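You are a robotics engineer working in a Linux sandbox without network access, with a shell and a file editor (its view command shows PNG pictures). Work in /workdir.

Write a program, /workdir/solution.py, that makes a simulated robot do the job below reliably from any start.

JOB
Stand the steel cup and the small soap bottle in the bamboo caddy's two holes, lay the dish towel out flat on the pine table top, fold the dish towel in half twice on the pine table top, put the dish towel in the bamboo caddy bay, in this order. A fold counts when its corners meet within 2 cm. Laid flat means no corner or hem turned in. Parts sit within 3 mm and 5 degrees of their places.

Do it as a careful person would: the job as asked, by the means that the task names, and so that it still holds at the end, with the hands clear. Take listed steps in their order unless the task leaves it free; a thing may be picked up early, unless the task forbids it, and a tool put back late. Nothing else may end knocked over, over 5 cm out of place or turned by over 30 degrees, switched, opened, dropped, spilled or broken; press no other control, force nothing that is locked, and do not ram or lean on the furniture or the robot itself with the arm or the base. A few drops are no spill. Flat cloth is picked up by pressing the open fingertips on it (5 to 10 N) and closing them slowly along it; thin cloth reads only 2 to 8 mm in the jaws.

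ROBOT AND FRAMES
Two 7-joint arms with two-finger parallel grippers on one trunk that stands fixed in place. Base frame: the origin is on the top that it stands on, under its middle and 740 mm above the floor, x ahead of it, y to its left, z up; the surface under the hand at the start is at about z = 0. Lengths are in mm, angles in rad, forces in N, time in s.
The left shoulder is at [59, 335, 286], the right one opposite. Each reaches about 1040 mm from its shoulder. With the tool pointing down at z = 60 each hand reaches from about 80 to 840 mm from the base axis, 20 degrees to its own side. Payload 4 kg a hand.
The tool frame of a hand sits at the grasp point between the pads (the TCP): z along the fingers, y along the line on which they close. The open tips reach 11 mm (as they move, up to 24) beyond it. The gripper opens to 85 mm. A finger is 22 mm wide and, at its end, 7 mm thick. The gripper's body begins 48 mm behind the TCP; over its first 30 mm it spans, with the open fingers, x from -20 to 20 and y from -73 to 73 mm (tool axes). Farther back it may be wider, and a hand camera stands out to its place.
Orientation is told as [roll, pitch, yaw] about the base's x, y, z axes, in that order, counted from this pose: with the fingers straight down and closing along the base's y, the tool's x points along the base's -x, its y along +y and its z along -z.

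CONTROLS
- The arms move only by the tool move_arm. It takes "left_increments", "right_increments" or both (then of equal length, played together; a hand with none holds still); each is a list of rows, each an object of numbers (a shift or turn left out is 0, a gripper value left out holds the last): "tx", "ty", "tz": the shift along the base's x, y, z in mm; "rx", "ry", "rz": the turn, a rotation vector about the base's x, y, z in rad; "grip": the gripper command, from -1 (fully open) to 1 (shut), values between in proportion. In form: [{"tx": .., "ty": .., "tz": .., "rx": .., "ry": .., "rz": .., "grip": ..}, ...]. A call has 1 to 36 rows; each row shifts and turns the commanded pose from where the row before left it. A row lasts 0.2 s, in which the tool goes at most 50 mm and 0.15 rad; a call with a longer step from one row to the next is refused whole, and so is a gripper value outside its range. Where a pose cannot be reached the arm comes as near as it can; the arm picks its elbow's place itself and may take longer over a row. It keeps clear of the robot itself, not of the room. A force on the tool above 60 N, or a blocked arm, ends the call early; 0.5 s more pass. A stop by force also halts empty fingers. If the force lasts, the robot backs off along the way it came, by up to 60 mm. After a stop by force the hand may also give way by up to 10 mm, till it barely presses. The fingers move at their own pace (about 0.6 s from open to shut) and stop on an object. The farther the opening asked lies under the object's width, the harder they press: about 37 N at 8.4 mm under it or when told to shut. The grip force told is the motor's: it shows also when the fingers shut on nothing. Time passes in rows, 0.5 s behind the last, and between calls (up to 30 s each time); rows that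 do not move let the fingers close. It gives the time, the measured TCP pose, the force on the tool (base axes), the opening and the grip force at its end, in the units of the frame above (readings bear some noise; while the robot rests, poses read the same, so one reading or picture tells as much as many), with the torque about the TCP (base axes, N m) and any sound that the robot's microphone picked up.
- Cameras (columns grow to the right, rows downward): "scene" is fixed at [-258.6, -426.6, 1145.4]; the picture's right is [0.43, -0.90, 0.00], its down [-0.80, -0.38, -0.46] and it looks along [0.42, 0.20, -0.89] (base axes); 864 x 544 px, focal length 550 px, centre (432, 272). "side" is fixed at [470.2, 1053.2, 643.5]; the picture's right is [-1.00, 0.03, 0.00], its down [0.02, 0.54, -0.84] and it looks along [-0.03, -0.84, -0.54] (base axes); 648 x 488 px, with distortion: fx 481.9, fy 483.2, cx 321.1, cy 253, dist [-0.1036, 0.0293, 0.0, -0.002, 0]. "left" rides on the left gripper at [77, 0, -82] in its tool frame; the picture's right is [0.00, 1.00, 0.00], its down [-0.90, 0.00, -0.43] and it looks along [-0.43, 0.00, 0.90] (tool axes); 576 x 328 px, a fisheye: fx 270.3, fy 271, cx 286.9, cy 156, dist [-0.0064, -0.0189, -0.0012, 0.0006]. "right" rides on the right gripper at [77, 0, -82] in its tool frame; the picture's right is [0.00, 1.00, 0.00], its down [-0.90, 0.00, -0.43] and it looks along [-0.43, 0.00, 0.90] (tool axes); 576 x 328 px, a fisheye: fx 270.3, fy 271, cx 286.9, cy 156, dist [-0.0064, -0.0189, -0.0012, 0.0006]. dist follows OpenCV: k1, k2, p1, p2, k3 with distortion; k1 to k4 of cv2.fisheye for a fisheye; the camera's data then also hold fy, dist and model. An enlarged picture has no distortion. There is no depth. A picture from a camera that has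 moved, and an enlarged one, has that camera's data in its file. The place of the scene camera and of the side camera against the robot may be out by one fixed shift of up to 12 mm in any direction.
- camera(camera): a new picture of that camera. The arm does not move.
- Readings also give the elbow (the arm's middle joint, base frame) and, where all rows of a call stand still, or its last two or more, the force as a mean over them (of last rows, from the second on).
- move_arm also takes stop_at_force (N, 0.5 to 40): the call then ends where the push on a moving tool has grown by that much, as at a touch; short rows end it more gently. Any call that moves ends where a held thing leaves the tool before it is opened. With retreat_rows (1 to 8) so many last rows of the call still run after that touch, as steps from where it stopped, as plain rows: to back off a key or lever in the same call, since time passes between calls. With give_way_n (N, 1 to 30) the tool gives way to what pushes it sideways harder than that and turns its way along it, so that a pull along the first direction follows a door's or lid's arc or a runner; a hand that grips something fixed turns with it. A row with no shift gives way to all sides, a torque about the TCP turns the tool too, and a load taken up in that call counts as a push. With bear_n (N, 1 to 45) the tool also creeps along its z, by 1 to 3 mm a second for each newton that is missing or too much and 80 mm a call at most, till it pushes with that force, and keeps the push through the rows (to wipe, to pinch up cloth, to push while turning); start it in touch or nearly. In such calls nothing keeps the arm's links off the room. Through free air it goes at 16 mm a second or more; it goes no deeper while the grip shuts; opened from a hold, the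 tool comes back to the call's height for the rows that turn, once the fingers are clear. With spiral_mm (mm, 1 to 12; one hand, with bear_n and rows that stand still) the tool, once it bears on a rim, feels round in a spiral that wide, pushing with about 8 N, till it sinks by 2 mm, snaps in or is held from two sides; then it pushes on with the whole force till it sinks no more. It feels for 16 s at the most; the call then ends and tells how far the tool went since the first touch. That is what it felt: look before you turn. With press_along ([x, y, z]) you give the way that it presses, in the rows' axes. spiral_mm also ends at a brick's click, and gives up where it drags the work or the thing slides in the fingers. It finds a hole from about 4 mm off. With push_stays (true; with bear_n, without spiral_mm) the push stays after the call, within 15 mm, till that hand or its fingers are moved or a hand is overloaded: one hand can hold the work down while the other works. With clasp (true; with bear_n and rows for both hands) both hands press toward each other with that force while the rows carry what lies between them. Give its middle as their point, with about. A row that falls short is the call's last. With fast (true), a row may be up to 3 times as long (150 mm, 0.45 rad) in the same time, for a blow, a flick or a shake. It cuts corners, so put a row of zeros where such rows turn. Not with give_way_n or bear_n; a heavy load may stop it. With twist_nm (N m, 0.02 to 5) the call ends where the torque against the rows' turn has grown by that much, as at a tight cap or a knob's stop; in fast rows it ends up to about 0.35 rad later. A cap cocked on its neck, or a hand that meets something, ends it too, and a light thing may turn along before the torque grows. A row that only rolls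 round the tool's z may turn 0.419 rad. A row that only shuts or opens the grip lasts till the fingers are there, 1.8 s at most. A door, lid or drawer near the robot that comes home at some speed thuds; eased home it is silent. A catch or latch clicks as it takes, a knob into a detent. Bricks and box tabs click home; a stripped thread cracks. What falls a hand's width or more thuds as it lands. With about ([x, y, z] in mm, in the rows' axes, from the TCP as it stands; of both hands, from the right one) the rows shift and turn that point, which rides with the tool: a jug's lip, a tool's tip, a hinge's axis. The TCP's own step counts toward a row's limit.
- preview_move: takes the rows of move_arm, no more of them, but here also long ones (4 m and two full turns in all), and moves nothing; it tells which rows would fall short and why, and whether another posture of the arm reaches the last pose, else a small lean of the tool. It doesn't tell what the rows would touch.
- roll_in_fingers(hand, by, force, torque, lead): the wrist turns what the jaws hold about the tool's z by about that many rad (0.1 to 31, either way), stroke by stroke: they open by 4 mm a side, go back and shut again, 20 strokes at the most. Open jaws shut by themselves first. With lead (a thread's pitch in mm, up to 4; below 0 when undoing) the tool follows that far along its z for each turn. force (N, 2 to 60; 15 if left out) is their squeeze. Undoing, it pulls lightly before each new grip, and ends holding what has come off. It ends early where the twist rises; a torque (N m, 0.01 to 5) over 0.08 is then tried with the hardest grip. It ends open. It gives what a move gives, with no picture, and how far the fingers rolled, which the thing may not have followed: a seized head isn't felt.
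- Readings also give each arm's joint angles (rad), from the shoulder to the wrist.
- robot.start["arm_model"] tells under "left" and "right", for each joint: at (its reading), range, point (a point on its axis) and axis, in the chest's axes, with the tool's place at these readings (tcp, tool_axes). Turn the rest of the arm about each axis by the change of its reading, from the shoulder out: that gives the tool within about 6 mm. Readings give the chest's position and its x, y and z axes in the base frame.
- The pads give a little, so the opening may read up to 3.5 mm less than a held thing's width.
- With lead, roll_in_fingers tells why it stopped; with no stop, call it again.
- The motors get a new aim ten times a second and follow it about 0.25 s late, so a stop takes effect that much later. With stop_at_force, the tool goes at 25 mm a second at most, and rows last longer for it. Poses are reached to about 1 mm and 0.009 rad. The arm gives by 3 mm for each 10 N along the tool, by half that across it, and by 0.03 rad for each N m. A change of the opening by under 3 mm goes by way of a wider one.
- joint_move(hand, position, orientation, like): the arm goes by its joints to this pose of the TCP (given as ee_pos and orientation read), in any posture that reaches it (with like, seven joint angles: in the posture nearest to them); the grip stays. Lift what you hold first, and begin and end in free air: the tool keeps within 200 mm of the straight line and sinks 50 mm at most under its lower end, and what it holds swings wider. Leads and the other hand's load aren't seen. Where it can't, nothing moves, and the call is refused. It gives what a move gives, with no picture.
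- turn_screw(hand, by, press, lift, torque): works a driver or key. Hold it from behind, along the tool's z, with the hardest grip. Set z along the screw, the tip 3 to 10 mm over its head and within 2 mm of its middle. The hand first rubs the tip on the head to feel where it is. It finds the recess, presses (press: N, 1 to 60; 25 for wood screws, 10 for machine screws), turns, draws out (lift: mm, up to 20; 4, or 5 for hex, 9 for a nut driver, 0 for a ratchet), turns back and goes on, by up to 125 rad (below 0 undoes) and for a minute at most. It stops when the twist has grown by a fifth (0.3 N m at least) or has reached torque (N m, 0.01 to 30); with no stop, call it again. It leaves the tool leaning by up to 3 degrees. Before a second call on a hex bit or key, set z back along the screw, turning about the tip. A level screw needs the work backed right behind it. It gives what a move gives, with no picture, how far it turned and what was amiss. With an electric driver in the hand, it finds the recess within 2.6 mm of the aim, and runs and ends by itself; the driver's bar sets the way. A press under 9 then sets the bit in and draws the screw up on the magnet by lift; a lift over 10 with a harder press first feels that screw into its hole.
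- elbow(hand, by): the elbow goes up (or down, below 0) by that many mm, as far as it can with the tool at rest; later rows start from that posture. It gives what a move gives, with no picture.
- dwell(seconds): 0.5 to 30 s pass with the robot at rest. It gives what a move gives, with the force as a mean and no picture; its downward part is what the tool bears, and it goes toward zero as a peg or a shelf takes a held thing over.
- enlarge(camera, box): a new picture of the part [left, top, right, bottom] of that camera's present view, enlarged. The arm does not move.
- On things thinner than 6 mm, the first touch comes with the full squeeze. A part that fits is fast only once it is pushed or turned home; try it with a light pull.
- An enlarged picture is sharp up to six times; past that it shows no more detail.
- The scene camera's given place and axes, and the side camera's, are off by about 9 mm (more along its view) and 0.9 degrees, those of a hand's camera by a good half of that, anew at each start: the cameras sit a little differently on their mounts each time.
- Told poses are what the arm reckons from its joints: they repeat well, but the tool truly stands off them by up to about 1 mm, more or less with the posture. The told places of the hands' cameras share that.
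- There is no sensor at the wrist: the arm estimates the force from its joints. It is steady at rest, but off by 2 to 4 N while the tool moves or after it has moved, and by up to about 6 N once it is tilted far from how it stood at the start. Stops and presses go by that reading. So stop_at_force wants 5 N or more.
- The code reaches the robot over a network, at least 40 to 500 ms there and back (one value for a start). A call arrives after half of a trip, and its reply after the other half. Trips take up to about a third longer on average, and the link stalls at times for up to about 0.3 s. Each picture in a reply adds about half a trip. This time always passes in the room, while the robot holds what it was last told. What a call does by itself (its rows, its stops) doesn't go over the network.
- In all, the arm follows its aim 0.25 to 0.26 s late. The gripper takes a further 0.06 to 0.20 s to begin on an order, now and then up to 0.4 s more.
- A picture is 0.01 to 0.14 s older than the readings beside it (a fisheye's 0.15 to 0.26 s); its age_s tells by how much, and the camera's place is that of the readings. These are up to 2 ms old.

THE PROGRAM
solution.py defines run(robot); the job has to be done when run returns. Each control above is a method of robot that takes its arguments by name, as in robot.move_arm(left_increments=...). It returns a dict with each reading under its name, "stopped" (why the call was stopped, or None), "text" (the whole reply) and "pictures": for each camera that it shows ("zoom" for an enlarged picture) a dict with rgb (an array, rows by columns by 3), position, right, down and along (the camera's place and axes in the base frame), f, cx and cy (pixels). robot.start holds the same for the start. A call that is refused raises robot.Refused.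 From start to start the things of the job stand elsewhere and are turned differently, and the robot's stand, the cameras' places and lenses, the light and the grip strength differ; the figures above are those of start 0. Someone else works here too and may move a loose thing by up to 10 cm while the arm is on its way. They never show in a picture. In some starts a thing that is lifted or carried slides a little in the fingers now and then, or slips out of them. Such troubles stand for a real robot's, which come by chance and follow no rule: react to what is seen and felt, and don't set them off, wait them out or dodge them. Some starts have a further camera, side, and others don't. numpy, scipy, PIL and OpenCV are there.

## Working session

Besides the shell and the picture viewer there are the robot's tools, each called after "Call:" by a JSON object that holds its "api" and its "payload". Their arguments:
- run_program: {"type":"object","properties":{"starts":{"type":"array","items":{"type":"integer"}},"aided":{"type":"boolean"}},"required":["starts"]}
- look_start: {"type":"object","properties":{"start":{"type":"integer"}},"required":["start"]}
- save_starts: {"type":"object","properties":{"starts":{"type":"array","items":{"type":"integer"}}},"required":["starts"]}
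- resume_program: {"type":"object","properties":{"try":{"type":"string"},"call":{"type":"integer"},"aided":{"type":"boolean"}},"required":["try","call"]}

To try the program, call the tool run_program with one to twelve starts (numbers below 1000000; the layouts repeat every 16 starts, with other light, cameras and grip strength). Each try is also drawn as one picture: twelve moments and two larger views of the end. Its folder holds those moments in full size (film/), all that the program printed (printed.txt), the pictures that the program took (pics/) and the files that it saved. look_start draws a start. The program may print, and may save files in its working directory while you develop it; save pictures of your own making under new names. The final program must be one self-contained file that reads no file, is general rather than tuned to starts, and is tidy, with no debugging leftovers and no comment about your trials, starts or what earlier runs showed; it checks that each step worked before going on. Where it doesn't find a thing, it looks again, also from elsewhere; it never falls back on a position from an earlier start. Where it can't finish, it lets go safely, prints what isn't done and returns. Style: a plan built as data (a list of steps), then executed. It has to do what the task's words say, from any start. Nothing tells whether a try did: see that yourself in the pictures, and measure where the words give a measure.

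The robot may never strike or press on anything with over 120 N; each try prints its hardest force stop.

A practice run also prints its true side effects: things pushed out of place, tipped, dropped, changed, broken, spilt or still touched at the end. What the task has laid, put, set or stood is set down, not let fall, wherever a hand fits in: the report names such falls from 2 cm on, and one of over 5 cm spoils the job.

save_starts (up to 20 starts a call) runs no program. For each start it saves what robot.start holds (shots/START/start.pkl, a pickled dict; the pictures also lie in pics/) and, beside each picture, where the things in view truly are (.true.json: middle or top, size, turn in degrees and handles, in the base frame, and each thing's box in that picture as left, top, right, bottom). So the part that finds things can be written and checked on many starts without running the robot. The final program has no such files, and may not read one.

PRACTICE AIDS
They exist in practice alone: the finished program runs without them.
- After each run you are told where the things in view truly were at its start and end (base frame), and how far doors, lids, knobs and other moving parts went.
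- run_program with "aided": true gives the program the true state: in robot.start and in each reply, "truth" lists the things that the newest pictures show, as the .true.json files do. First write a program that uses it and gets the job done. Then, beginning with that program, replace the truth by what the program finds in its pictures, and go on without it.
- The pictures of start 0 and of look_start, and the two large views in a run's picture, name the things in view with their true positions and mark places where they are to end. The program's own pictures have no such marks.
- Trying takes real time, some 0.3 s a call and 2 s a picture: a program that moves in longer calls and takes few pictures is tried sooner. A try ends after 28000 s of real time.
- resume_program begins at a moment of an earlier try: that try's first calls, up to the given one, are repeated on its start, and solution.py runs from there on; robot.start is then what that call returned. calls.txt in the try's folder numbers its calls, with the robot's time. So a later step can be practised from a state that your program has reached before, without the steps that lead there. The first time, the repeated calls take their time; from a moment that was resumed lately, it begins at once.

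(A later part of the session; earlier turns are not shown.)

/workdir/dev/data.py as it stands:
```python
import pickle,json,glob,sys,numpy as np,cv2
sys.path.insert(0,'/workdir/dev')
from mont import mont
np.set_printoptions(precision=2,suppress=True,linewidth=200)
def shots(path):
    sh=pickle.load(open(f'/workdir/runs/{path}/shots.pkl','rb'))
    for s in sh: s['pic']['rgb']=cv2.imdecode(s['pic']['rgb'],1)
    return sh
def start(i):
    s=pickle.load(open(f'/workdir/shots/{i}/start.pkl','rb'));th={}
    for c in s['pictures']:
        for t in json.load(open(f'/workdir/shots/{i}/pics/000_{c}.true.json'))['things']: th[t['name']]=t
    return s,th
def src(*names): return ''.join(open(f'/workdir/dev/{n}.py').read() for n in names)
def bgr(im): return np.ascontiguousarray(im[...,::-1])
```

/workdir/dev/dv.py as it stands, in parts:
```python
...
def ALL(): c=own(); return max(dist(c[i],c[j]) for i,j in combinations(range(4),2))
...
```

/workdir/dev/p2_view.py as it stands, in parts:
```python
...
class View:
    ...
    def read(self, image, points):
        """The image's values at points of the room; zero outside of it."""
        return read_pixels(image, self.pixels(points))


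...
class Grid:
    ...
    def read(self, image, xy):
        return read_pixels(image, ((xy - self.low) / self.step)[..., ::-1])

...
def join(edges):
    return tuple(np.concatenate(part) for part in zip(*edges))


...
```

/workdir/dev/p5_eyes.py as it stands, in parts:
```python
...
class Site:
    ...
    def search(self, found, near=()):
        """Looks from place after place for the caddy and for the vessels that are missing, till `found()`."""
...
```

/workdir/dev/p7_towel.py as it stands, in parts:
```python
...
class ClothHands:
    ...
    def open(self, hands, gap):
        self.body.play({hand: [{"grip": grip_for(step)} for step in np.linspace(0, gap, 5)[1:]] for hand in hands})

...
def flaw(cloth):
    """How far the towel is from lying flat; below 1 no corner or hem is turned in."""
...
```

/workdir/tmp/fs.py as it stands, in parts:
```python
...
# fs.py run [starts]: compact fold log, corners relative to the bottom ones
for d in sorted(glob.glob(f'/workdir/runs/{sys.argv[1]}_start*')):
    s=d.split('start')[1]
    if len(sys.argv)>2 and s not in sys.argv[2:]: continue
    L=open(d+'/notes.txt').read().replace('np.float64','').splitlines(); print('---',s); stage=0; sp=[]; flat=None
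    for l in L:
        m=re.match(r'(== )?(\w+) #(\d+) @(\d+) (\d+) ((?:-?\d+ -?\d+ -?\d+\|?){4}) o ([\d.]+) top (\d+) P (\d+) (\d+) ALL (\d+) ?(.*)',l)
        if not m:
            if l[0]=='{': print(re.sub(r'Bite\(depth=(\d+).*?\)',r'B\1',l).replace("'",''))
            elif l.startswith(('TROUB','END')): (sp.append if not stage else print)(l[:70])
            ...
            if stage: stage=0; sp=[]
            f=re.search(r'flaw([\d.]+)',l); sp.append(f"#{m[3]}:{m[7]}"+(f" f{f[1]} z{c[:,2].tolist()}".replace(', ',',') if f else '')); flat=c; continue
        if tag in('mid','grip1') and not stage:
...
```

Call:
{"api": "run_program", "payload": {"starts": [208,209,210,211,212,213,214,216,218,219,220,222], "aided": true}}

```text
start 208: the program ran to its end; ended at 343 s after 164 calls; force stops 0; side effects: none; picture: runs/042_start208/film.png
truly, at the start (base frame, mm): steel brush cup middle [531.0, -520.0, 43.0], turned -88.0 degrees; small soap bottle middle [174.0, -535.0, 59.0], turned -99.0 degrees; dish towel middle [457.0, 392.0, 24.0], its own corners [[326.0, 427.0, 3.0], [436.0, 393.0, 2.0], [599.0, 332.0, 15.0], [430.0, 287.0, 1.0]], 24% lying open; pine table top top [348.0, -25.0, 0.0], turned -90.0 degrees; bamboo caddy bay top [444.0, -345.0, 6.0], turned -90.0 degrees; bamboo caddy middle [408.0, -345.0, 20.0], turned -90.0 degrees
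truly, at the end (base frame, mm): steel brush cup middle [531.0, -520.0, 43.0], turned -88.0 degrees; small soap bottle middle [174.0, -535.0, 59.0], turned -99.0 degrees; dish towel middle [466.0, 90.0, 5.0], its own corners [[557.0, 175.0, 1.0], [595.0, 111.0, 12.0], [568.0, 139.0, 3.0], [552.0, 148.0, 1.0]], 30% lying open; pine table top top [348.0, -25.0, 0.0], turned -90.0 degrees; bamboo caddy bay top [444.0, -345.0, 6.0], turned -90.0 degrees; bamboo caddy middle [408.0, -345.0, 20.0], turned -90.0 degrees

start 209: the program ran to its end; ended at 444 s after 187 calls; force stops 0; side effects: none; picture: runs/042_start209/film.png
truly, at the start (base frame, mm): steel brush cup middle [255.0, -636.0, 43.0], turned -173.0 degrees; small soap bottle middle [391.0, -652.0, 59.0], turned 114.0 degrees; dish towel middle [516.0, 309.0, 19.0], its own corners [[417.0, 399.0, 6.0], [515.0, 321.0, 1.0], [626.0, 209.0, 2.0], [508.0, 268.0, 6.0]], 24% lying open; pine table top top [348.0, -125.0, 0.0], turned -90.0 degrees; bamboo caddy bay top [444.0, -445.0, 6.0], turned -90.0 degrees; bamboo caddy middle [408.0, -445.0, 20.0], turned -90.0 degrees
truly, at the end (base frame, mm): steel brush cup middle [255.0, -636.0, 43.0], turned -173.0 degrees; small soap bottle middle [391.0, -652.0, 59.0], turned 114.0 degrees; dish towel middle [408.0, 13.0, 7.0], its own corners [[433.0, -186.0, 6.0], [522.0, -161.0, 19.0], [468.0, 130.0, 1.0], [419.0, 185.0, 1.0]], 50% lying open; pine table top top [348.0, -125.0, 0.0], turned -90.0 degrees; bamboo caddy bay top [444.0, -445.0, 6.0], turned -90.0 degrees; bamboo caddy middle [408.0, -445.0, 20.0], turned -90.0 degrees

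start 210: the program ran to its end; ended at 260 s after 138 calls; force stops 0; side effects: none; picture: runs/042_start210/film.png
truly, at the start (base frame, mm): steel brush cup middle [405.0, -625.0, 43.0], turned -160.0 degrees; small soap bottle middle [73.0, -646.0, 59.0], turned 32.0 degrees; dish towel middle [489.0, 345.0, 28.0], its own corners [[371.0, 369.0, 2.0], [468.0, 346.0, 1.0], [609.0, 317.0, 2.0], [500.0, 234.0, 1.0]], 20% lying open; pine table top top [348.0, -125.0, 0.0], turned -90.0 degrees; bamboo caddy bay top [444.0, -445.0, 6.0], turned -90.0 degrees; bamboo caddy middle [408.0, -445.0, 20.0], turned -90.0 degrees
truly, at the end (base frame, mm): steel brush cup middle [405.0, -625.0, 43.0], turned -160.0 degrees; small soap bottle middle [73.0, -646.0, 59.0], turned 32.0 degrees; dish towel middle [443.0, 82.0, 8.0], its own corners [[534.0, 196.0, 1.0], [545.0, 142.0, 2.0], [511.0, 165.0, 1.0], [468.0, 24.0, 20.0]], 29% lying open; pine table top top [348.0, -125.0, 0.0], turned -90.0 degrees; bamboo caddy bay top [444.0, -445.0, 6.0], turned -90.0 degrees; bamboo caddy middle [408.0, -445.0, 20.0], turned -90.0 degrees

start 211: the program ran to its end; ended at 352 s after 152 calls; force stops 0; side effects: none; picture: runs/042_start211/film.png
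truly, at the start (base frame, mm): steel brush cup middle [450.0, -506.0, 43.0], turned 35.0 degrees; small soap bottle middle [264.0, -549.0, 59.0], turned -79.0 degrees; dish towel middle [429.0, 356.0, 21.0], its own corners [[301.0, 362.0, 6.0], [411.0, 359.0, 1.0], [559.0, 358.0, 4.0], [456.0, 241.0, 1.0]], 23% lying open; pine table top top [348.0, -25.0, 0.0], turned -90.0 degrees; bamboo caddy bay top [444.0, -345.0, 6.0], turned -90.0 degrees; bamboo caddy middle [408.0, -345.0, 20.0], turned -90.0 degrees
truly, at the end (base frame, mm): steel brush cup middle [450.0, -506.0, 43.0], turned 35.0 degrees; small soap bottle middle [264.0, -549.0, 59.0], turned -79.0 degrees; dish towel middle [456.0, 119.0, 9.0], its own corners [[520.0, 219.0, 1.0], [541.0, 183.0, 23.0], [542.0, 203.0, 1.0], [491.0, 147.0, 28.0]], 26% lying open; pine table top top [348.0, -25.0, 0.0], turned -90.0 degrees; bamboo caddy bay top [444.0, -345.0, 6.0], turned -90.0 degrees; bamboo caddy middle [408.0, -345.0, 20.0], turned -90.0 degrees

start 212: the program ran to its end; ended at 398 s after 176 calls; force stops 0; side effects: none; picture: runs/042_start212/film.png
truly, at the start (base frame, mm): steel brush cup middle [207.0, -421.0, 43.0], turned 118.0 degrees; small soap bottle middle [376.0, -436.0, 59.0], turned 106.0 degrees; dish towel middle [361.0, 504.0, 26.0], its own corners [[234.0, 499.0, 4.0], [341.0, 495.0, 1.0], [491.0, 505.0, 13.0], [338.0, 408.0, 1.0]], 24% lying open; pine table top top [298.0, 75.0, 0.0], turned -90.0 degrees; bamboo caddy bay top [394.0, -245.0, 6.0], turned -90.0 degrees; bamboo caddy middle [358.0, -245.0, 20.0], turned -90.0 degrees
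truly, at the end (base frame, mm): steel brush cup middle [207.0, -421.0, 43.0], turned 118.0 degrees; small soap bottle middle [376.0, -436.0, 59.0], turned 106.0 degrees; dish towel middle [400.0, -239.0, 12.0], its own corners [[493.0, -158.0, 11.0], [505.0, -177.0, 10.0], [498.0, -160.0, 7.0], [497.0, -199.0, 20.0]], 26% lying open; pine table top top [298.0, 75.0, 0.0], turned -90.0 degrees; bamboo caddy bay top [394.0, -245.0, 6.0], turned -90.0 degrees; bamboo caddy middle [358.0, -245.0, 20.0], turned -90.0 degrees

start 213: the program ran to its end; ended at 403 s after 186 calls; force stops 0; side effects: none; picture: runs/042_start213/film.png
truly, at the start (base frame, mm): steel brush cup middle [511.0, -624.0, 43.0], turned -83.0 degrees; small soap bottle middle [326.0, -639.0, 59.0], turned 171.0 degrees; dish towel middle [491.0, 305.0, 20.0], its own corners [[368.0, 355.0, 2.0], [486.0, 304.0, 1.0], [605.0, 238.0, 3.0], [468.0, 216.0, 1.0]], 22% lying open; pine table top top [348.0, -125.0, 0.0], turned -90.0 degrees; bamboo caddy bay top [444.0, -445.0, 6.0], turned -90.0 degrees; bamboo caddy middle [408.0, -445.0, 20.0], turned -90.0 degrees
truly, at the end (base frame, mm): steel brush cup middle [511.0, -624.0, 43.0], turned -83.0 degrees; small soap bottle middle [326.0, -639.0, 59.0], turned 171.0 degrees; dish towel middle [436.0, -442.0, 12.0], its own corners [[523.0, -356.0, 11.0], [539.0, -375.0, 9.0], [529.0, -355.0, 10.0], [523.0, -392.0, 18.0]], 27% lying open; pine table top top [348.0, -125.0, 0.0], turned -90.0 degrees; bamboo caddy bay top [445.0, -445.0, 6.0], turned -90.0 degrees; bamboo caddy middle [408.0, -445.0, 20.0], turned -90.0 degrees

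start 214: the program ran to its end; ended at 324 s after 156 calls; force stops 0; side effects: none; picture: runs/042_start214/film.png
truly, at the start (base frame, mm): steel brush cup middle [312.0, -553.0, 43.0], turned 96.0 degrees; small soap bottle middle [421.0, -520.0, 59.0], turned 16.0 degrees; dish towel middle [428.0, 367.0, 25.0], its own corners [[299.0, 347.0, 6.0], [418.0, 357.0, 1.0], [559.0, 350.0, 2.0], [409.0, 278.0, 1.0]], 23% lying open; pine table top top [348.0, -25.0, 0.0], turned -90.0 degrees; bamboo caddy bay top [444.0, -345.0, 6.0], turned -90.0 degrees; bamboo caddy middle [408.0, -345.0, 20.0], turned -90.0 degrees
truly, at the end (base frame, mm): steel brush cup middle [312.0, -553.0, 43.0], turned 96.0 degrees; small soap bottle middle [421.0, -520.0, 59.0], turned 16.0 degrees; dish towel middle [453.0, 105.0, 7.0], its own corners [[557.0, 191.0, 1.0], [559.0, 165.0, 1.0], [523.0, 189.0, 1.0], [468.0, 57.0, 13.0]], 28% lying open; pine table top top [348.0, -25.0, 0.0], turned -90.0 degrees; bamboo caddy bay top [444.0, -345.0, 6.0], turned -90.0 degrees; bamboo caddy middle [408.0, -345.0, 20.0], turned -90.0 degrees

start 216: the program ran to its end; ended at 366 s after 168 calls; force stops 0; side effects: none; picture: runs/042_start216/film.png
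truly, at the start (base frame, mm): steel brush cup middle [456.0, -514.0, 43.0], turned 96.0 degrees; small soap bottle middle [241.0, -541.0, 59.0], turned -60.0 degrees; dish towel middle [453.0, 336.0, 19.0], its own corners [[319.0, 374.0, 3.0], [437.0, 335.0, 2.0], [588.0, 300.0, 2.0], [407.0, 240.0, 2.0]], 26% lying open; pine table top top [348.0, -25.0, 0.0], turned -90.0 degrees; bamboo caddy bay top [444.0, -345.0, 6.0], turned -90.0 degrees; bamboo caddy middle [408.0, -345.0, 20.0], turned -90.0 degrees
truly, at the end (base frame, mm): steel brush cup middle [456.0, -520.0, 43.0], turned 97.0 degrees; small soap bottle middle [241.0, -541.0, 59.0], turned -60.0 degrees; dish towel middle [443.0, -341.0, 12.0], its own corners [[541.0, -271.0, 10.0], [548.0, -281.0, 8.0], [540.0, -260.0, 7.0], [536.0, -293.0, 20.0]], 28% lying open; pine table top top [348.0, -25.0, 0.0], turned -90.0 degrees; bamboo caddy bay top [444.0, -345.0, 6.0], turned -90.0 degrees; bamboo caddy middle [408.0, -345.0, 20.0], turned -90.0 degrees

start 218: the program ran to its end; ended at 226 s after 108 calls; force stops 0; side effects: none; picture: runs/042_start218/film.png
truly, at the start (base frame, mm): steel brush cup middle [411.0, -551.0, 43.0], turned -179.0 degrees; small soap bottle middle [249.0, -564.0, 59.0], turned -72.0 degrees; dish towel middle [500.0, 409.0, 20.0], its own corners [[367.0, 424.0, 4.0], [493.0, 410.0, 2.0], [641.0, 384.0, 4.0], [450.0, 324.0, 2.0]], 26% lying open; pine table top top [348.0, -25.0, 0.0], turned -90.0 degrees; bamboo caddy bay top [444.0, -345.0, 6.0], turned -90.0 degrees; bamboo caddy middle [408.0, -345.0, 20.0], turned -90.0 degrees
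truly, at the end (base frame, mm): steel brush cup middle [411.0, -551.0, 43.0], turned -179.0 degrees; small soap bottle middle [249.0, -564.0, 59.0], turned -72.0 degrees; dish towel middle [453.0, 80.0, 5.0], its own corners [[545.0, 178.0, 3.0], [546.0, 177.0, 2.0], [528.0, 195.0, 1.0], [538.0, -95.0, 14.0]], 37% lying open; pine table top top [348.0, -25.0, 0.0], turned -90.0 degrees; bamboo caddy bay top [444.0, -345.0, 6.0], turned -90.0 degrees; bamboo caddy middle [408.0, -345.0, 20.0], turned -90.0 degrees

start 219: the program ran to its end; ended at 514 s after 213 calls; force stops 0; side effects: none; picture: runs/042_start219/film.png
truly, at the start (base frame, mm): steel brush cup middle [53.0, -721.0, 43.0], turned 136.0 degrees; small soap bottle middle [68.0, -603.0, 59.0], turned -151.0 degrees; dish towel middle [374.0, 259.0, 18.0], its own corners [[271.0, 342.0, 3.0], [371.0, 271.0, 2.0], [511.0, 176.0, 1.0], [317.0, 121.0, 1.0]], 29% lying open; pine table top top [298.0, -175.0, 0.0], turned -90.0 degrees; bamboo caddy bay top [394.0, -495.0, 6.0], turned -90.0 degrees; bamboo caddy middle [358.0, -495.0, 20.0], turned -90.0 degrees
truly, at the end (base frame, mm): steel brush cup middle [53.0, -721.0, 43.0], turned 136.0 degrees; small soap bottle middle [68.0, -603.0, 59.0], turned -151.0 degrees; dish towel middle [405.0, 79.0, 5.0], its own corners [[504.0, 144.0, 4.0], [504.0, 146.0, 2.0], [501.0, 147.0, 1.0], [496.0, 139.0, 17.0]], 26% lying open; pine table top top [298.0, -175.0, 0.0], turned -90.0 degrees; bamboo caddy bay top [394.0, -495.0, 6.0], turned -90.0 degrees; bamboo caddy middle [358.0, -495.0, 20.0], turned -90.0 degrees

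start 220: the program ran to its end; ended at 544 s after 221 calls; force stops 0; side effects: none; picture: runs/042_start220/film.png
truly, at the start (base frame, mm): steel brush cup middle [400.0, -443.0, 43.0], turned -71.0 degrees; small soap bottle middle [196.0, -406.0, 59.0], turned 54.0 degrees; dish towel middle [541.0, 448.0, 26.0], its own corners [[407.0, 469.0, 5.0], [528.0, 453.0, 1.0], [681.0, 418.0, 2.0], [549.0, 363.0, 1.0]], 21% lying open; pine table top top [348.0, 75.0, 0.0], turned -90.0 degrees; bamboo caddy bay top [444.0, -245.0, 6.0], turned -90.0 degrees; bamboo caddy middle [408.0, -245.0, 20.0], turned -90.0 degrees
truly, at the end (base frame, mm): steel brush cup middle [400.0, -443.0, 43.0], turned -71.0 degrees; small soap bottle middle [196.0, -406.0, 59.0], turned 54.0 degrees; dish towel middle [453.0, 210.0, 6.0], its own corners [[552.0, 299.0, 8.0], [542.0, 299.0, 8.0], [535.0, 288.0, 1.0], [507.0, 270.0, 34.0]], 28% lying open; pine table top top [348.0, 75.0, 0.0], turned -90.0 degrees; bamboo caddy bay top [444.0, -245.0, 6.0], turned -90.0 degrees; bamboo caddy middle [408.0, -245.0, 20.0], turned -90.0 degrees

start 222: the program ran to its end; ended at 428 s after 185 calls; force stops 0; side effects: none; picture: runs/042_start222/film.png
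truly, at the start (base frame, mm): steel brush cup middle [190.0, -455.0, 43.0], turned -100.0 degrees; small soap bottle middle [418.0, -464.0, 59.0], turned -103.0 degrees; dish towel middle [415.0, 440.0, 26.0], its own corners [[283.0, 442.0, 3.0], [406.0, 467.0, 1.0], [548.0, 437.0, 4.0], [418.0, 376.0, 4.0]], 20% lying open; pine table top top [348.0, 25.0, 0.0], turned -90.0 degrees; bamboo caddy bay top [444.0, -295.0, 6.0], turned -90.0 degrees; bamboo caddy middle [408.0, -295.0, 20.0], turned -90.0 degrees
truly, at the end (base frame, mm): steel brush cup middle [190.0, -455.0, 43.0], turned -100.0 degrees; small soap bottle middle [418.0, -464.0, 59.0], turned -103.0 degrees; dish towel middle [461.0, 354.0, 13.0], its own corners [[396.0, 535.0, 35.0], [482.0, 454.0, 1.0], [463.0, 124.0, 26.0], [379.0, 328.0, 1.0]], 32% lying open; pine table top top [348.0, 25.0, 0.0], turned -90.0 degrees; bamboo caddy bay top [444.0, -295.0, 6.0], turned -90.0 degrees; bamboo caddy middle [408.0, -295.0, 20.0], turned -90.0 degrees
```

```bash
cd /workdir && cat > tmp/gs.py <<'E'
import sys,re,glob,numpy as np
# gs.py run [starts]: compact log for the crosswise-first order
for d in sorted(glob.glob(f'/workdir/runs/{sys.argv[1]}_start*')):
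    s=d.split('start')[1]
    if len(sys.argv)>2 and s not in sys.argv[2:]: continue
    L=open(d+'/notes.txt').read().replace('np.float64','').splitlines(); print('---',s,end=' '); sp=[]; lay=None
    def flush():
        global sp
        if sp: print(' '.join(sp)); sp=[]
    for l in L:
        m=re.match(r'(== )?(\w+) #(\d+) @(\d+) (\d+) ((?:-?\d+ -?\d+ -?\d+\|?){4}) o ([\d.]+) top (\d+) P (\d+) (\d+) ALL (\d+) ?(.*)',l)
        if not m:
            if l[0]=='{': print(re.sub(r'Bite\(depth=(\d+).*?\)',r'B\1',l).replace("'",''))
            elif l.startswith(('TROUB','END','STEP')): sp.append('['+l[:60].replace('TROUBLE ','')+']')
            elif l.startswith('pull'): sp.append('pull')
            elif l.startswith('lay'): sp.append('L'+str(l.count("'")//2))
            continue
        tag=m[2]; c=np.array([p.split() for p in m[6].split('|')],int)
        if tag in('spread','ironed'):
            f=re.search(r'flaw([\d.]+)',l); sp.append(f"#{m[3]}:{m[7]}"+(f" f{f[1]} z{c[:,2].tolist()}".replace(', ',',') if f else '')); flat=c; lay=None; continue
        if tag.startswith('X_'): sp.append(f"{tag[2:]}{c[:,2].tolist()}".replace(', ',',')); continue
        if tag in('land1','fold1') and lay is None:
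            o=np.argsort(flat[:,0]); nr,fr=o[:2],o[2:]; nl,nr_=nr[np.argsort(-flat[nr,1])]; fl,fr_=fr[np.argsort(-flat[fr,1])]
            lay=(nr_,nl,fl,fr_); flush()
        if lay is None or tag in('opened','under','rim','in','land1','mid'): continue
        F=lambda a,b:f"({c[a,0]-c[b,0]:3d},{c[a,1]-c[b,1]:4d},z{c[a,2]:2d})"
        a,b,e,g=lay; flush()
        if tag in('fold1','grip2'): print(f"  {tag:6s}#{m[3]} t{m[5]} c{a}{c[a].tolist()} top{F(b,a)} | c{g}{c[g].tolist()} top{F(e,g)}",m[12][6:] if m[1] else '')
        else: print(f"  {tag:6s}#{m[3]} L1{c[a].tolist()} L2{F(b,a)} L3{F(e,a)} L4{F(g,a)} top {m[8]} ALL {m[11]}",m[12][6:] if m[1] else '')
    flush()
E
python3 tmp/gs.py 042 | cut -c1-300
```

```text
--- 208 {inset: 62, creep: 1, gap1: 42, run: 230, inset2: 100, scoop: 30}
#3:0.24 pull #5:0.73 L0 #9:0.92 f2.3 z[1,1,5,1] L2 #13:0.95 f1.8 z[6,14,21,2] L2 #17:0.95 f1.6 z[1,1,1,1]
  fold1 #23 t306 c3[552, 148, 1] top(  5,  27,z 1) | c2[527, -149, 3] top( 27,  46,z 1) box[322. 220.]
  grip2 #25 t322 c3[552, 147, 1] top(  4,  27,z 1) | c2[511, -146, 8] top( 35,  42,z 1) 
  land2 #27 L1[552, 148, 1] L2(  5,  27,z 1) L3(-12,-103,z12) L4(-62,-109,z16) top 49 ALL 152 
  fold2 #29 L1[552, 148, 1] L2(  5,  27,z 1) L3( 43, -37,z12) L4( 16,  -9,z 3) top 21 ALL 75 box[244. 173.]
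--- 209 {inset: 85, creep: 1, gap1: 42, run: 270, inset2: 100, scoop: 22}
#3:0.24 pull [the towel seems to have moved] #5:0.24 pull #7:0.44 L0 [the towel is not in the fingers] #11:0.35 [the towel is not in the fingers] #14:0.33 pull #16:0.34 L1 #20:0.41 L0 #23:0.44 L0 #26:0.48 L0 [END ]
--- 210 {inset: 62, creep: 0, gap1: 48, run: 270, inset2: 100, scoop: 22}
#3:0.2 pull #5:0.77 L0 #10:0.96 f3.0 z[2,1,5,13] L2 #14:0.99 f0.9 z[7,11,1,11]
  fold1 #20 t228 c2[516, 167, 1] top( 34, -21,z 7) | c3[541, -129, 1] top( 11, -16,z 6) box[312. 206.]
  grip2 #22 t244 c2[516, 162, 1] top( 33, -26,z 7) | c3[511, -129, 1] top(  8, -24,z 1) 
  land2 #24 L1[511, 165, 1] L2( 33, -24,z 7) L3(  3,-111,z20) L4(-40,-145,z22) top 47 ALL 152 
  fold2 #26 L1[511, 165, 1] L2( 34, -23,z 2) L3( 23,  31,z 1) L4(-43,-141,z20) top 43 ALL 185 box[217. 202.]
--- 211 {inset: 62, creep: 0, gap1: 42, run: 230, inset2: 70, scoop: 30}
#3:0.23 pull #5:0.85 f5.1 z[1,1,3,13] L0 #8:0.94 f2.3 z[1,1,6,1] L2 #12:0.99 f1.5 z[3,17,1,6] pinched[2,21,1,7] flattened[2,23,1,7] #16:0.99 f1.7 z[2,23,1,7]
  fold1 #22 t310 c2[543, 181, 1] top( -4, -20,z24) | c3[547, -116, 1] top(  7,  -5,z 6) box[304. 210.]
  grip2 #24 t329 c2[545, 174, 1] top( -5, -23,z25) | c3[530, -87, 1] top(-17,  -3,z57) 
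  land2 #26 L1[545, 175, 1] L2( -6, -23,z25) L3(-29, -54,z62) L4(-52, -76,z 5) top 62 ALL 92 
  fold2 #28 L1[542, 203, 1] L2( -1, -20,z23) L3(-22,  16,z 1) L4(-51, -56,z28) top 55 ALL 82 box[213. 160.]
--- 212 {inset: 38, creep: 1, gap1: 48, run: 230, inset2: 70, scoop: 30}
#3:0.24 pull #5:0.72 L0 #9:0.95 f5.9 z[5,1,3,1] L2 #14:1.0 f0.3 z[1,8,4,1]
  fold1 #20 t276 c2[490, 282, 1] top(  8, -10,z 9) | c3[494, -16, 1] top(  9,  -8,z 3) box[306. 206.]
  grip2 #22 t298 c2[490, 274, 1] top(  8, -12,z 9) | c3[490, 28, 10] top( -7, -26,z 1) 
  land2 #24 L1[490, 274, 1] L2(  8, -12,z 9) L3(  4, -73,z12) L4( -6, -66,z18) top 42 ALL 74 
  fold2 #26 L1[490, 274, 1] L2(  8, -12,z 3) L3( -2,  28,z 3) L4( -1,  -6,z12) top 38 ALL 41 box[208. 176.]
  stow  #32 L1[498, -160, 7] L2(  7, -17,z10) L3( -5,   2,z11) L4( -1, -39,z20) top 36 ALL 42 box[216. 166.]
--- 213 {inset: 62, creep: 0, gap1: 42, run: 270, inset2: 100, scoop: 22}
#3:0.22 pull [the towel seems to have moved] #5:0.22 pull #7:0.35 L0 #10:0.49 L2 #14:0.98 f1.2 z[2,15,1,4] pinched[2,5,2,4] flattened[2,4,2,4] #18:0.99 f1.6 z[2,4,2,4]
  fold1 #25 t297 c2[541, 158, 5] top( 10, -15,z 3) | c3[547, -135, 4] top(  3, -16,z 7) box[312. 210.]
  grip2 #27 t315 c2[542, 151, 5] top( 10, -15,z 4) | c3[521, -134, 7] top(  3,  -5,z29) 
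  land2 #29 L1[542, 152, 5] L2( 10, -15,z 4) L3( -9, -71,z51) L4(-13, -80,z22) top 52 ALL 85 
  fold2 #31 L1[534, 190, 4] L2( 12, -14,z 2) L3( -9,  18,z 1) L4( -6, -19,z24) top 42 ALL 44 box[213. 172.]
  stow  #37 L1[529, -355, 10] L2( 10, -20,z 9) L3( -6,  -1,z11) L4( -6, -37,z18) top 39 ALL 38 box[225. 168.]
--- 214 {inset: 38, creep: 0, gap1: 42, run: 230, inset2: 100, scoop: 22}
#3:0.23 pull #5:0.77 L0 #10:0.98 f1.7 z[2,1,4,1] L2 #14:1.0 f0.4 z[1,16,1,7] pinched[1,1,1,7] flattened[1,1,1,7] #18:1.0 f0.3 z[1,1,1,7]
  fold1 #24 t286 c2[523, 194, 1] top( 34, -24,z 3) | c3[550, -104, 1] top(  8, -21,z 1) box[319. 218.]
  grip2 #26 t303 c2[523, 189, 1] top( 35, -25,z 4) | c3[530, -106, 1] top(  2, -23,z 1) 
  land2 #28 L1[523, 190, 1] L2( 35, -25,z 4) L3( 17,-104,z 5) L4(-49,-139,z17) top 44 ALL 148 
  fold2 #30 L1[523, 189, 1] L2( 36, -24,z 1) L3( 34,   2,z 1) L4(-55,-132,z13) top 42 ALL 161 box[230. 171.]
--- 216 {inset: 62, creep: 1, gap1: 42, run: 230, inset2: 70, scoop: 22}
#3:0.26 pull #5:0.73 L0 #9:0.97 f2.9 z[1,1,8,4] L2 #13:0.99 f0.3 z[5,5,1,6]
  fold1 #19 t254 c2[543, 180, 1] top(  9, -12,z 6) | c3[548, -118, 1] top(  5,  -8,z 3) box[306. 205.]
  grip2 #21 t270 c2[546, 173, 1] top(  8, -12,z 5) | c3[528, -87, 25] top(-17, -10,z42) 
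  land2 #23 L1[545, 179, 1] L2( 10, -11,z 5) L3(-12, -37,z37) L4(-16, -54,z30) top 50 ALL 63 
  fold2 #25 L1[545, 182, 1] L2(  9, -11,z 2) L3( -5,   2,z 1) L4(-21, -10,z14) top 42 ALL 32 box[216. 152.]
  stow  #31 L1[540, -260, 7] L2(  8, -21,z 8) L3(  1, -11,z10) L4( -4, -33,z20) top 32 ALL 36 box[214. 163.]
--- 218 {inset: 85, creep: 1, gap1: 48, run: 270, inset2: 100, scoop: 30}
#3:0.26 pull #5:0.69 L2 #9:0.99 f0.3 z[1,9,6,1]
  fold1 #15 t192 c2[529, 189, 1] top( 18, -20,z 9) | c3[551, -107, 1] top(  2, -17,z 1) box[313. 209.]
  grip2 #17 t209 c2[528, 195, 1] top( 18, -19,z 9) | c3[545, -96, 1] top( -4, -21,z 3) 
  land2 #19 L1[528, 195, 1] L2( 18, -19,z 8) L3(  8,-104,z19) L4( 12,-294,z 6) top 37 ALL 294 
  fold2 #21 L1[528, 195, 1] L2( 18, -18,z 2) L3( 17, -17,z 3) L4( 10,-290,z14) top 33 ALL 290 box[293. 213.]
--- 219 {inset: 62, creep: 1, gap1: 48, run: 270, inset2: 70, scoop: 22}
#3:0.29 pull #5:0.7 L0 #8:0.82 f7.1 z[3,1,4,1] L2 #12:0.98 f2.6 z[2,1,1,2] L2 #17:0.97 f3.1 z[1,1,1,4] L2 #21:1.0 f1.3 z[6,5,1,9]
  fold1 #27 t473 c2[500, 150, 1] top(  3,  -2,z 5) | c3[483, -131, 1] top( 18, -14,z14) box[305. 210.]
  grip2 #29 t489 c2[501, 147, 1] top(  3,  -2,z 5) | c3[479, -122, 18] top( 12,  -1,z34) 
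  land2 #31 L1[501, 147, 1] L2(  3,  -1,z 5) L3( -1, -61,z41) L4(-16, -68,z29) top 41 ALL 75 
  fold2 #33 L1[501, 147, 1] L2(  3,  -1,z 2) L3(  3,  -3,z 4) L4( -5,  -8,z17) top 23 ALL 19 box[216. 150.]
--- 220 {inset: 38, creep: 1, gap1: 48, run: 270, inset2: 70, scoop: 22}
#3:0.21 pull #6:0.4 L0 #9:0.76 L2 #14:0.99 f2.0 z[5,19,1,19] L2 #19:0.98 f2.7 z[1,1,3,1] L2 #24:0.99 f1.8 z[6,23,2,21] pressed[6,22,2,21] pinched[7,19,3,21] flattened[7,21,3,21] #29:0.96 f2.2 z[7,21,3,21]
  fold1 #35 t499 c2[544, 267, 1] top( -1,   8,z13) | c3[526, -14, 1] top( 43,   0,z 4) box[296. 220.]
  grip2 #37 t518 c2[546, 265, 1] top(  4,   3,z17) | c3[524, 25, 7] top( 30, -31,z22) 
  land2 #39 L1[546, 265, 1] L2(  4,   4,z16) L3( 13, -66,z27) L4(-23, -44,z12) top 37 ALL 72 
  fold2 #41 L1[535, 288, 1] L2(  7,  11,z 8) L3( 17,  11,z 8) L4(-28, -18,z34) top 40 ALL 60 box[228. 155.]
--- 222 {inset: 38, creep: 0, gap1: 42, run: 270, inset2: 100, scoop: 30}
#3:0.2 pull #5:0.42 L1 #10:0.58 L1 #14:0.43 L1 #18:0.43 L1 #22:0.38 L1 #27:0.27 pull [END ]
```

```bash
cd /workdir && sed "s/tag in('opened','under','rim','in','land1','mid')/tag in('land1','mid')/" tmp/gs.py > tmp/gs2.py && python3 tmp/gs2.py 042 212 213 216 | grep -v "^#\|fold1\|grip2"; cat tmp/raw.py tmp/ov.py | cut -c1-250; python3 tmp/raw.py 4 300 042.212:hang1,land1,fold1,grip2,land2,fold2,under,rim 042.214:hang1,land1,fold1,grip2,land2,fold2 042.216:fold2,stow
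```

```text
--- 212 {inset: 38, creep: 1, gap1: 48, run: 230, inset2: 70, scoop: 30}
  land2 #24 L1[490, 274, 1] L2(  8, -12,z 9) L3(  4, -73,z12) L4( -6, -66,z18) top 42 ALL 74 
  opened#25 L1[490, 274, 1] L2(  8, -12,z 1) L3(  8, -40,z20) L4( -4, -34,z28) top 52 ALL 45 
  fold2 #26 L1[490, 274, 1] L2(  8, -12,z 3) L3( -2,  28,z 3) L4( -1,  -6,z12) top 38 ALL 41 box[208. 176.]
  under #29 L1[490, 274, 1] L2(  8, -11,z 3) L3( -2,  28,z 3) L4( -4,  -5,z12) top 40 ALL 40 
  rim   #30 L1[494, -54, 1] L2(  6, -13,z 3) L3( -4,  11,z 3) L4( -5, -27,z12) top 72 ALL 39 
  in    #31 L1[498, -159, 7] L2(  7, -18,z10) L3( -5,   1,z11) L4( -1, -40,z20) top 46 ALL 42 
  stow  #32 L1[498, -160, 7] L2(  7, -17,z10) L3( -5,   2,z11) L4( -1, -39,z20) top 36 ALL 42 box[216. 166.]
--- 213 {inset: 62, creep: 0, gap1: 42, run: 270, inset2: 100, scoop: 22}
  land2 #29 L1[542, 152, 5] L2( 10, -15,z 4) L3( -9, -71,z51) L4(-13, -80,z22) top 52 ALL 85 
  opened#30 L1[542, 152, 5] L2( 10, -15,z 4) L3( -4, -88,z30) L4( -9, -84,z 9) top 44 ALL 92 
  fold2 #31 L1[534, 190, 4] L2( 12, -14,z 2) L3( -9,  18,z 1) L4( -6, -19,z24) top 42 ALL 44 box[213. 172.]
  under #34 L1[533, 192, 4] L2( 12, -13,z 2) L3( -9,  18,z 1) L4( -8, -26,z32) top 38 ALL 54 
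  rim   #35 L1[527, -245, 4] L2(  9, -18,z 3) L3( -7,   3,z 4) L4( -9, -32,z10) top 72 ALL 36 
  in    #36 L1[529, -355, 10] L2( 10, -20,z 8) L3( -6,  -1,z10) L4( -6, -36,z17) top 46 ALL 37 
  stow  #37 L1[529, -355, 10] L2( 10, -20,z 9) L3( -6,  -1,z11) L4( -6, -37,z18) top 39 ALL 38 box[225. 168.]
--- 216 {inset: 62, creep: 1, gap1: 42, run: 230, inset2: 70, scoop: 22}
  land2 #23 L1[545, 179, 1] L2( 10, -11,z 5) L3(-12, -37,z37) L4(-16, -54,z30) top 50 ALL 63 
  opened#24 L1[545, 179, 1] L2(  9, -11,z 5) L3(  2, -43,z37) L4(-14, -53,z31) top 43 ALL 62 
  fold2 #25 L1[545, 182, 1] L2(  9, -11,z 2) L3( -5,   2,z 1) L4(-21, -10,z14) top 42 ALL 32 box[216. 152.]
  under #28 L1[545, 182, 1] L2(  9, -11,z 2) L3( -5,   3,z 1) L4(-20, -14,z18) top 40 ALL 33 
  rim   #29 L1[540, -155, 1] L2(  7, -14,z 3) L3( -4,  -2,z 4) L4(-11, -21,z 8) top 72 ALL 25 
  in    #30 L1[540, -260, 7] L2(  8, -21,z 8) L3(  1, -12,z10) L4( -4, -33,z20) top 46 ALL 36 
  stow  #31 L1[540, -260, 7] L2(  8, -21,z 8) L3(  1, -11,z10) L4( -4, -33,z20) top 32 ALL 36 box[214. 163.]
import sys; sys.path.insert(0,'/workdir/dev')
from data import *
# raw.py cols size run[:tags] ...
cols,size=map(int,sys.argv[1:3]); ims=[]
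for a in sys.argv[3:]:
    r,_,tags=a.partition(':'); r=r.replace('.','_start')
    for k,s in enumerate(shots(r)):
        if tags and s['tag'] not in tags.split(',') and str(k) not in tags.split(','): continue
        im=bgr(s['pic']['rgb']); im=cv2.resize(im,(size,int(size*im.shape[0]/im.shape[1])),interpolation=cv2.INTER_AREA); cv2.putText(im,f"{r.replace('_start','.')} {k} {s['tag']}",(4,16),0,.5,(255,255,0),1); ims.append(im)
mont(ims,'/workdir/tmp/a.png',cols,size); print(len(ims))
exec(open('/workdir/tmp/views.py').read())
# ov.py cols size half run[:tags] : rectified survey pictures round the true centre, with true corners
cols,size,half=map(int,sys.argv[1:4]); ims=[]
for a in sys.argv[4:]:
    r,_,tags=a.partition(':'); r=r.replace('.','_start'); sh=shots(r); vs={int(n.split()[1]):(v,w) for n,v,w in towel_views([r])}
    last=None
    for k,s in enumerate(sh):
        t=s['tag']; ok=(t in tags.split(',') or str(k) in tags.split(',') or t.replace('spread','s') in tags.split(',')) if tags else t[:4] in('spre','fold','stow')
        if not ok or k not in vs: continue
        v,w=vs[k]; c=np.array(w['own_corners']); mid=(np.minimum(c[:,:2].min(0),w['centre'][:2])+np.maximum(c[:,:2].max(0),w['centre'][:2]))/2 if w['lies_open']>.4 else np.array(w['centre'][:2]); G=Grid(mid-half,mid+half,2*half/size)
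        acc=np.zeros(G.xy.shape[:2]+(3,),np.float32); wt=np.zeros(G.xy.shape[:2]+(1,),np.float32)
        for j in range(k,k-3,-1):
            if j not in vs or np.abs(np.array(vs[j][1]['own_corners'])-c).max()>2 or vs[j][0].position[2]<250: break
            u=vs[j][0]; f=(u.read(u.free(),G.level(2))[...,None]>.99)*(wt==0); acc+=f*u.read(u.rgb,G.level(2)); wt+=f
        if not wt.any(): acc=v.read(v.rgb,G.level(2))
        im=np.clip(bgr(acc[::-1,::-1])*1.2,0,255).astype(np.uint8)[:size,:size].copy()
        P=lambda p:tuple((size-1-(np.asarray(p)[:2]-G.low)/G.step)[::-1].round().astype(int).tolist())
        for i,p in enumerate(c): cv2.circle(im,P(p),2,(255,0,0),-1); cv2.putText(im,str(i),P(p[:2]+[4,-4]),0,.5,(255,0,0),1)
        cv2.putText(im,f"{r.replace('_start','.')} {k} {t} {w['lies_open']}",(4,14),0,.45,(255,255,0),1); ims.append(im)
mont(ims,'/workdir/tmp/a.png',cols,size); print(len(ims))
16
```

View /workdir/tmp/a.png

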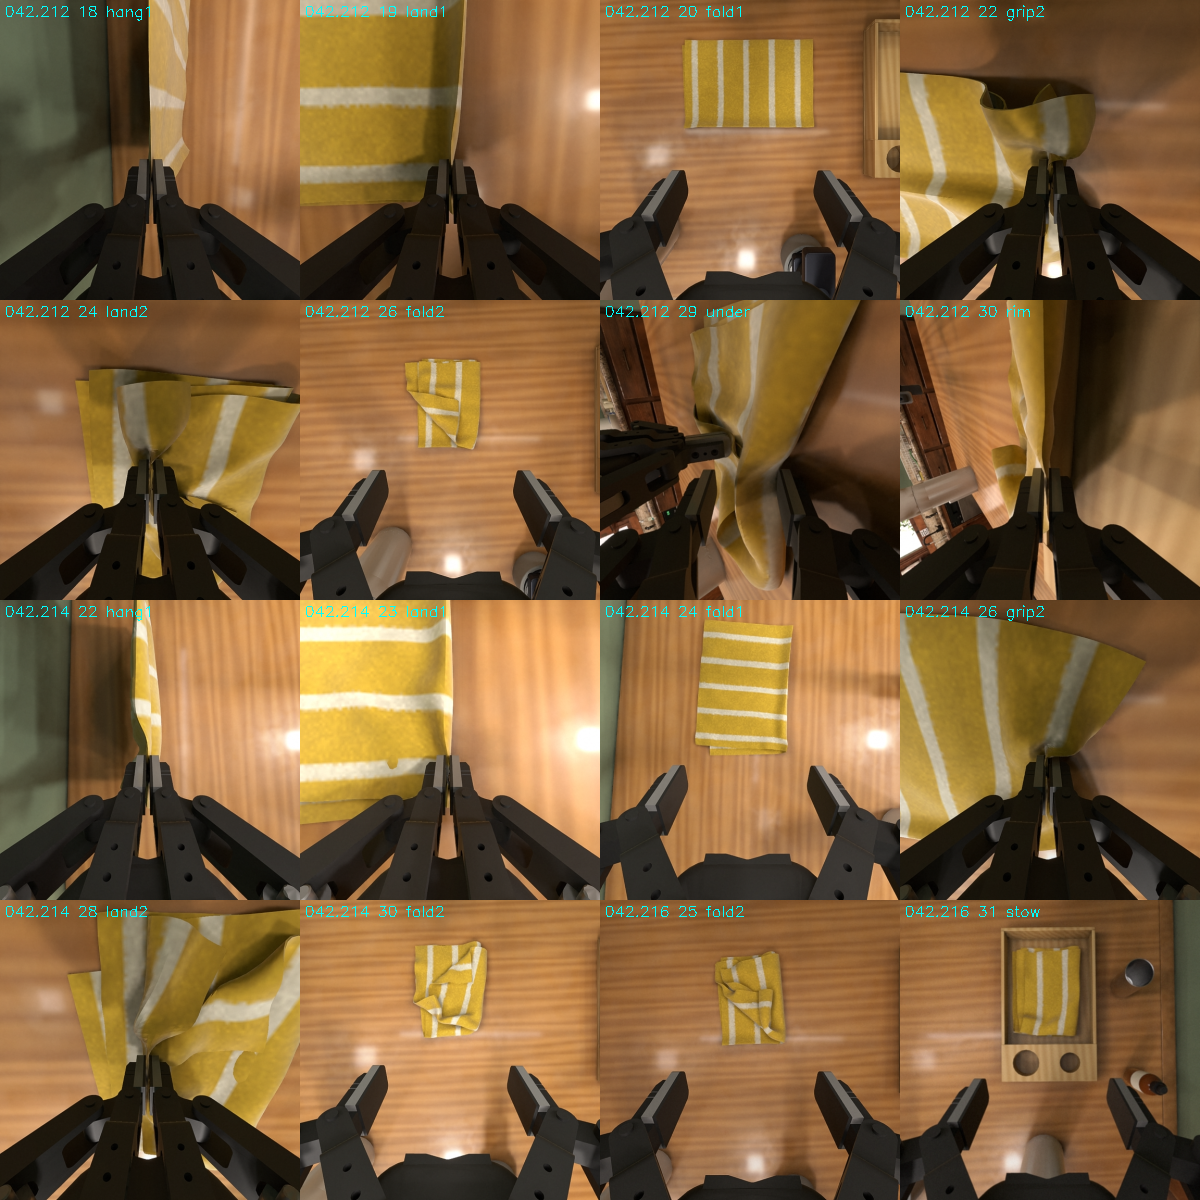

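```bash
cd /workdir && for r in 036 037 038 039 040 041; do python3 tmp/fs.py $r 2>/dev/null | awk -v r=$r '/^---/{s=$2} /^\{/{v=$0} /^  fold1/{f1=$0} /^  (land2|fold2|stow|rim)/{ if ($1 ~ /fold2/) {sub(/.*P /,"",f1); print r"."s, "P1", substr(f1,1,6), $0} else if ($1 ~ /stow/) print "                 ", $0}' ; done | sed 's/L1 mv//; s/box.*//; s/  */ /g' | cut -c1-150
```

```text
038.144 P1 12 22 fold2 #48 ( -2, 1,z 4) L2( -7, -1,z 5) L3( -5, -8,z 6) L4( -6,-12,z27) top 27 ALL 27 
 stow #55 ( 4, -6,z45) L2( -5, -7,z45) L3( -9, 5,z21) L4(-16, -9,z21) top 46 ALL 30 
038.145 P1 16 14 fold2 #35 ( -1, 2,z 1) L2(-15, 2,z 3) L3( -9, 5,z14) L4( 2,-15,z19) top 44 ALL 29 
 stow #42 ( 3, -2,z43) L2(-26, 9,z21) L3(-21, 9,z22) L4(-15, -9,z13) top 46 ALL 35 
038.146 P1 14 2 b fold2 #28 ( 0, 0,z 1) L2( 0, -3,z 7) L3( 5, -6,z 7) L4( 4,-15,z14) top 22 ALL 20 
038.148 P1 24 3 b fold2 #35 ( 0, 0,z 2) L2(-18,-12,z 1) L3( 3, -6,z 7) L4( 8,-37,z25) top 47 ALL 44 
 stow #42 ( 1, -4,z53) L2(-14, 0,z48) L3( -4, -7,z52) L4(-12,-13,z37) top 53 ALL 24 
038.153 P1 18 26 fold2 #36 ( -2, 2,z 2) L2(-13, -6,z 2) L3( 8, -4,z 4) L4( -9,-16,z21) top 37 ALL 27 
 stow #43 ( 1, -3,z43) L2(-10, 0,z46) L3( 10, -5,z47) L4(-52,-24,z 8) top 47 ALL 76 
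038.155 P1 4 5 bo fold2 #32 ( -2, 1,z 3) L2( -2, -1,z 4) L3( 12, 1,z19) L4( 9, -5,z10) top 26 ALL 21 
 stow #39 ( 3, -4,z33) L2( -9, 8,z18) L3( 4, 7,z25) L4( 0, 0,z19) top 37 ALL 19 
038.156 P1 27 18 fold2 #40 ( 0, -1,z 1) L2(-26, 0,z 1) L3(-16,-43,z26) L4(-10,-30,z23) top 36 ALL 52 
 stow #47 ( 1, -2,z41) L2(-39, 2,z32) L3(-34,-12,z49) L4(-32,-11,z24) top 49 ALL 40 
038.158 P1 20 12 fold2 #41 ( -2, 0,z 6) L2( -8, -1,z11) L3( 54, 11,z 9) L4( 29,-43,z33) top 34 ALL 64 
 stow #48 ( 2, -4,z22) L2( -4, 0,z27) L3( 60, -1,z28) L4( 18,-46,z33) top 38 ALL 64 
039.160 P1 15 23 fold2 #29 (-46, -12,z 7) L2( 15, 11,z 2) L3( 6, 40,z 4) L4( 0, 25,z32) top 65 ALL 41 
 stow #35 ( 4, -11,z33) L2( 12, 0,z37) L3( 23, 36,z48) L4(-17, -2,z59) top 59 ALL 56 
039.161 P1 18 1 b fold2 #35 ( 0, -1,z 1) L2( -3, -6,z 3) L3( 1, -1,z 6) L4(-12,-11,z 1) top 25 ALL 17 
039.162 P1 8 8 bo fold2 #28 ( -1, 1,z 6) L2( 3, -7,z 4) L3( 12, 12,z13) L4( -8, -7,z 4) top 30 ALL 29 
 stow #34 ( 5, -9,z28) L2( 3, -1,z30) L3( 6, -5,z42) L4(-27, -9,z 9) top 42 ALL 47 
039.163 P1 23 78 fold2 #30 ( 0, 0,z 3) L2( 15,-14,z 3) L3( 55,-25,z11) L4(-23,-25,z 6) top 33 ALL 78 
 stow #36 ( 4, -8,z46) L2( 20, 1,z38) L3( 59, -4,z18) L4(-23,-30,z 8) top 52 ALL 87 
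039.166 P1 16 19 fold2 #28 ( 1, -1,z13) L2( 16, 2,z 8) L3( 12, -1,z 8) L4( -9,-10,z11) top 36 ALL 28 
 stow #34 ( 5, -10,z43) L2( 18, -1,z44) L3( 13, 0,z39) L4(-10, 5,z30) top 44 ALL 32 
039.168 P1 24 32 fold2 #28 ( 0, 0,z 5) L2( 24, -5,z 3) L3( 13,-10,z 8) L4(-21,-15,z 8) top 21 ALL 46 
 stow #34 ( 4, -10,z42) L2( 27, 0,z43) L3( 21, -1,z30) L4(-19, 2,z18) top 43 ALL 52 
039.169 P1 3 9 bo fold2 #28 ( -1, 0,z 1) L2( -1, 2,z 3) L3( 10, 3,z 6) L4( -1, -2,z 7) top 28 ALL 12 
 stow #34 ( 5, -9,z38) L2( -8, -1,z23) L3( 4, -2,z27) L4( -7,-64,z15) top 41 ALL 68 
039.172 P1 14 2 b fold2 #35 ( -1, 0,z 1) L2( 13, -8,z 3) L3(-14, -3,z 8) L4( -8,-12,z 8) top 27 ALL 28 
 stow #41 ( 4, -8,z36) L2( 13, -2,z33) L3( -6, -6,z21) L4( -6,-12,z18) top 42 ALL 26 
039.174 P1 60 70 fold2 #39 ( 0, -1,z15) L2( 61, 10,z 4) L3( 83, 9,z17) L4( 26,-22,z30) top 47 ALL 84 
039.175 P1 21 12 fold2 #35 ( 0, 0,z 1) L2( 0, -6,z 4) L3(-15, -6,z 6) L4(-50,-32,z 8) top 32 ALL 60 
 stow #41 ( 4, -10,z28) L2( 3, -1,z29) L3(-14, -4,z33) L4(-52,-14,z13) top 45 ALL 59 
040.179 P1 75 36 fold2 #25 ( 0, 1,z 1) L2( 74,-13,z 3) L3( 38, -1,z 4) L4( 34,-151,z16) top 45 ALL 156 
 stow #32 ( 0, 1,z 7) L2( 7, 28,z11) L3( -7, -9,z 7) L4(139,-28,z12) top 52 ALL 147 
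040.182 P1 40 41 fold2 #25 ( 0, 0,z 1) L2( 40, 4,z 1) L3( 34, -2,z 3) L4( 28, -9,z23) top 24 ALL 40 
040.184 P1 80 44 fold2 #24 ( 0, 0,z 2) L2( 45, 72,z 1) L3( 3, 69,z 4) L4(-20, 52,z21) top 40 ALL 85 
 stow #31 ( 0, 0,z 3) L2( 6, 61,z 5) L3(-112,-134,z 7) L4(-121,-206,z25) top 56 ALL 296 
040.190 P1 42 32 fold2 #27 ( 0, 0,z 1) L2( 47, -7,z 1) L3( 7, 14,z 6) L4( 8, -7,z26) top 34 ALL 48 
041.195 P1 26 5 b fold2 #34 ( -7, 7,z16) L2( -5, 9,z 1) L3( -4, -7,z13) L4( -2, 5,z25) top 30 ALL 25 
 stow #42 ( 0, 0,z20) L2( -3, 14,z 1) L3(147,-206,z15) L4(163,-202,z 7) top 69 ALL 272 
041.200 P1 4 18 b fold2 #26 ( -1, 1,z10) L2( -2, -4,z10) L3( 17, 9,z 9) L4( 8, -4,z10) top 24 ALL 23 
 stow #34 ( 0, 0,z12) L2( -2, -3,z12) L3(148,-217,z 7) L4(137,-195,z 7) top 56 ALL 263 
041.201 P1 17 13 fold2 #35 ( 0, 1,z 4) L2(-15, -7,z 1) L3(-22, -6,z 1) L4(-19,-21,z30) top 30 ALL 38 
 stow #43 ( 0, 0,z 7) L2( 3, 2,z 9) L3( 5, 9,z 7) L4( -4, 10,z22) top 22 ALL 18 
```

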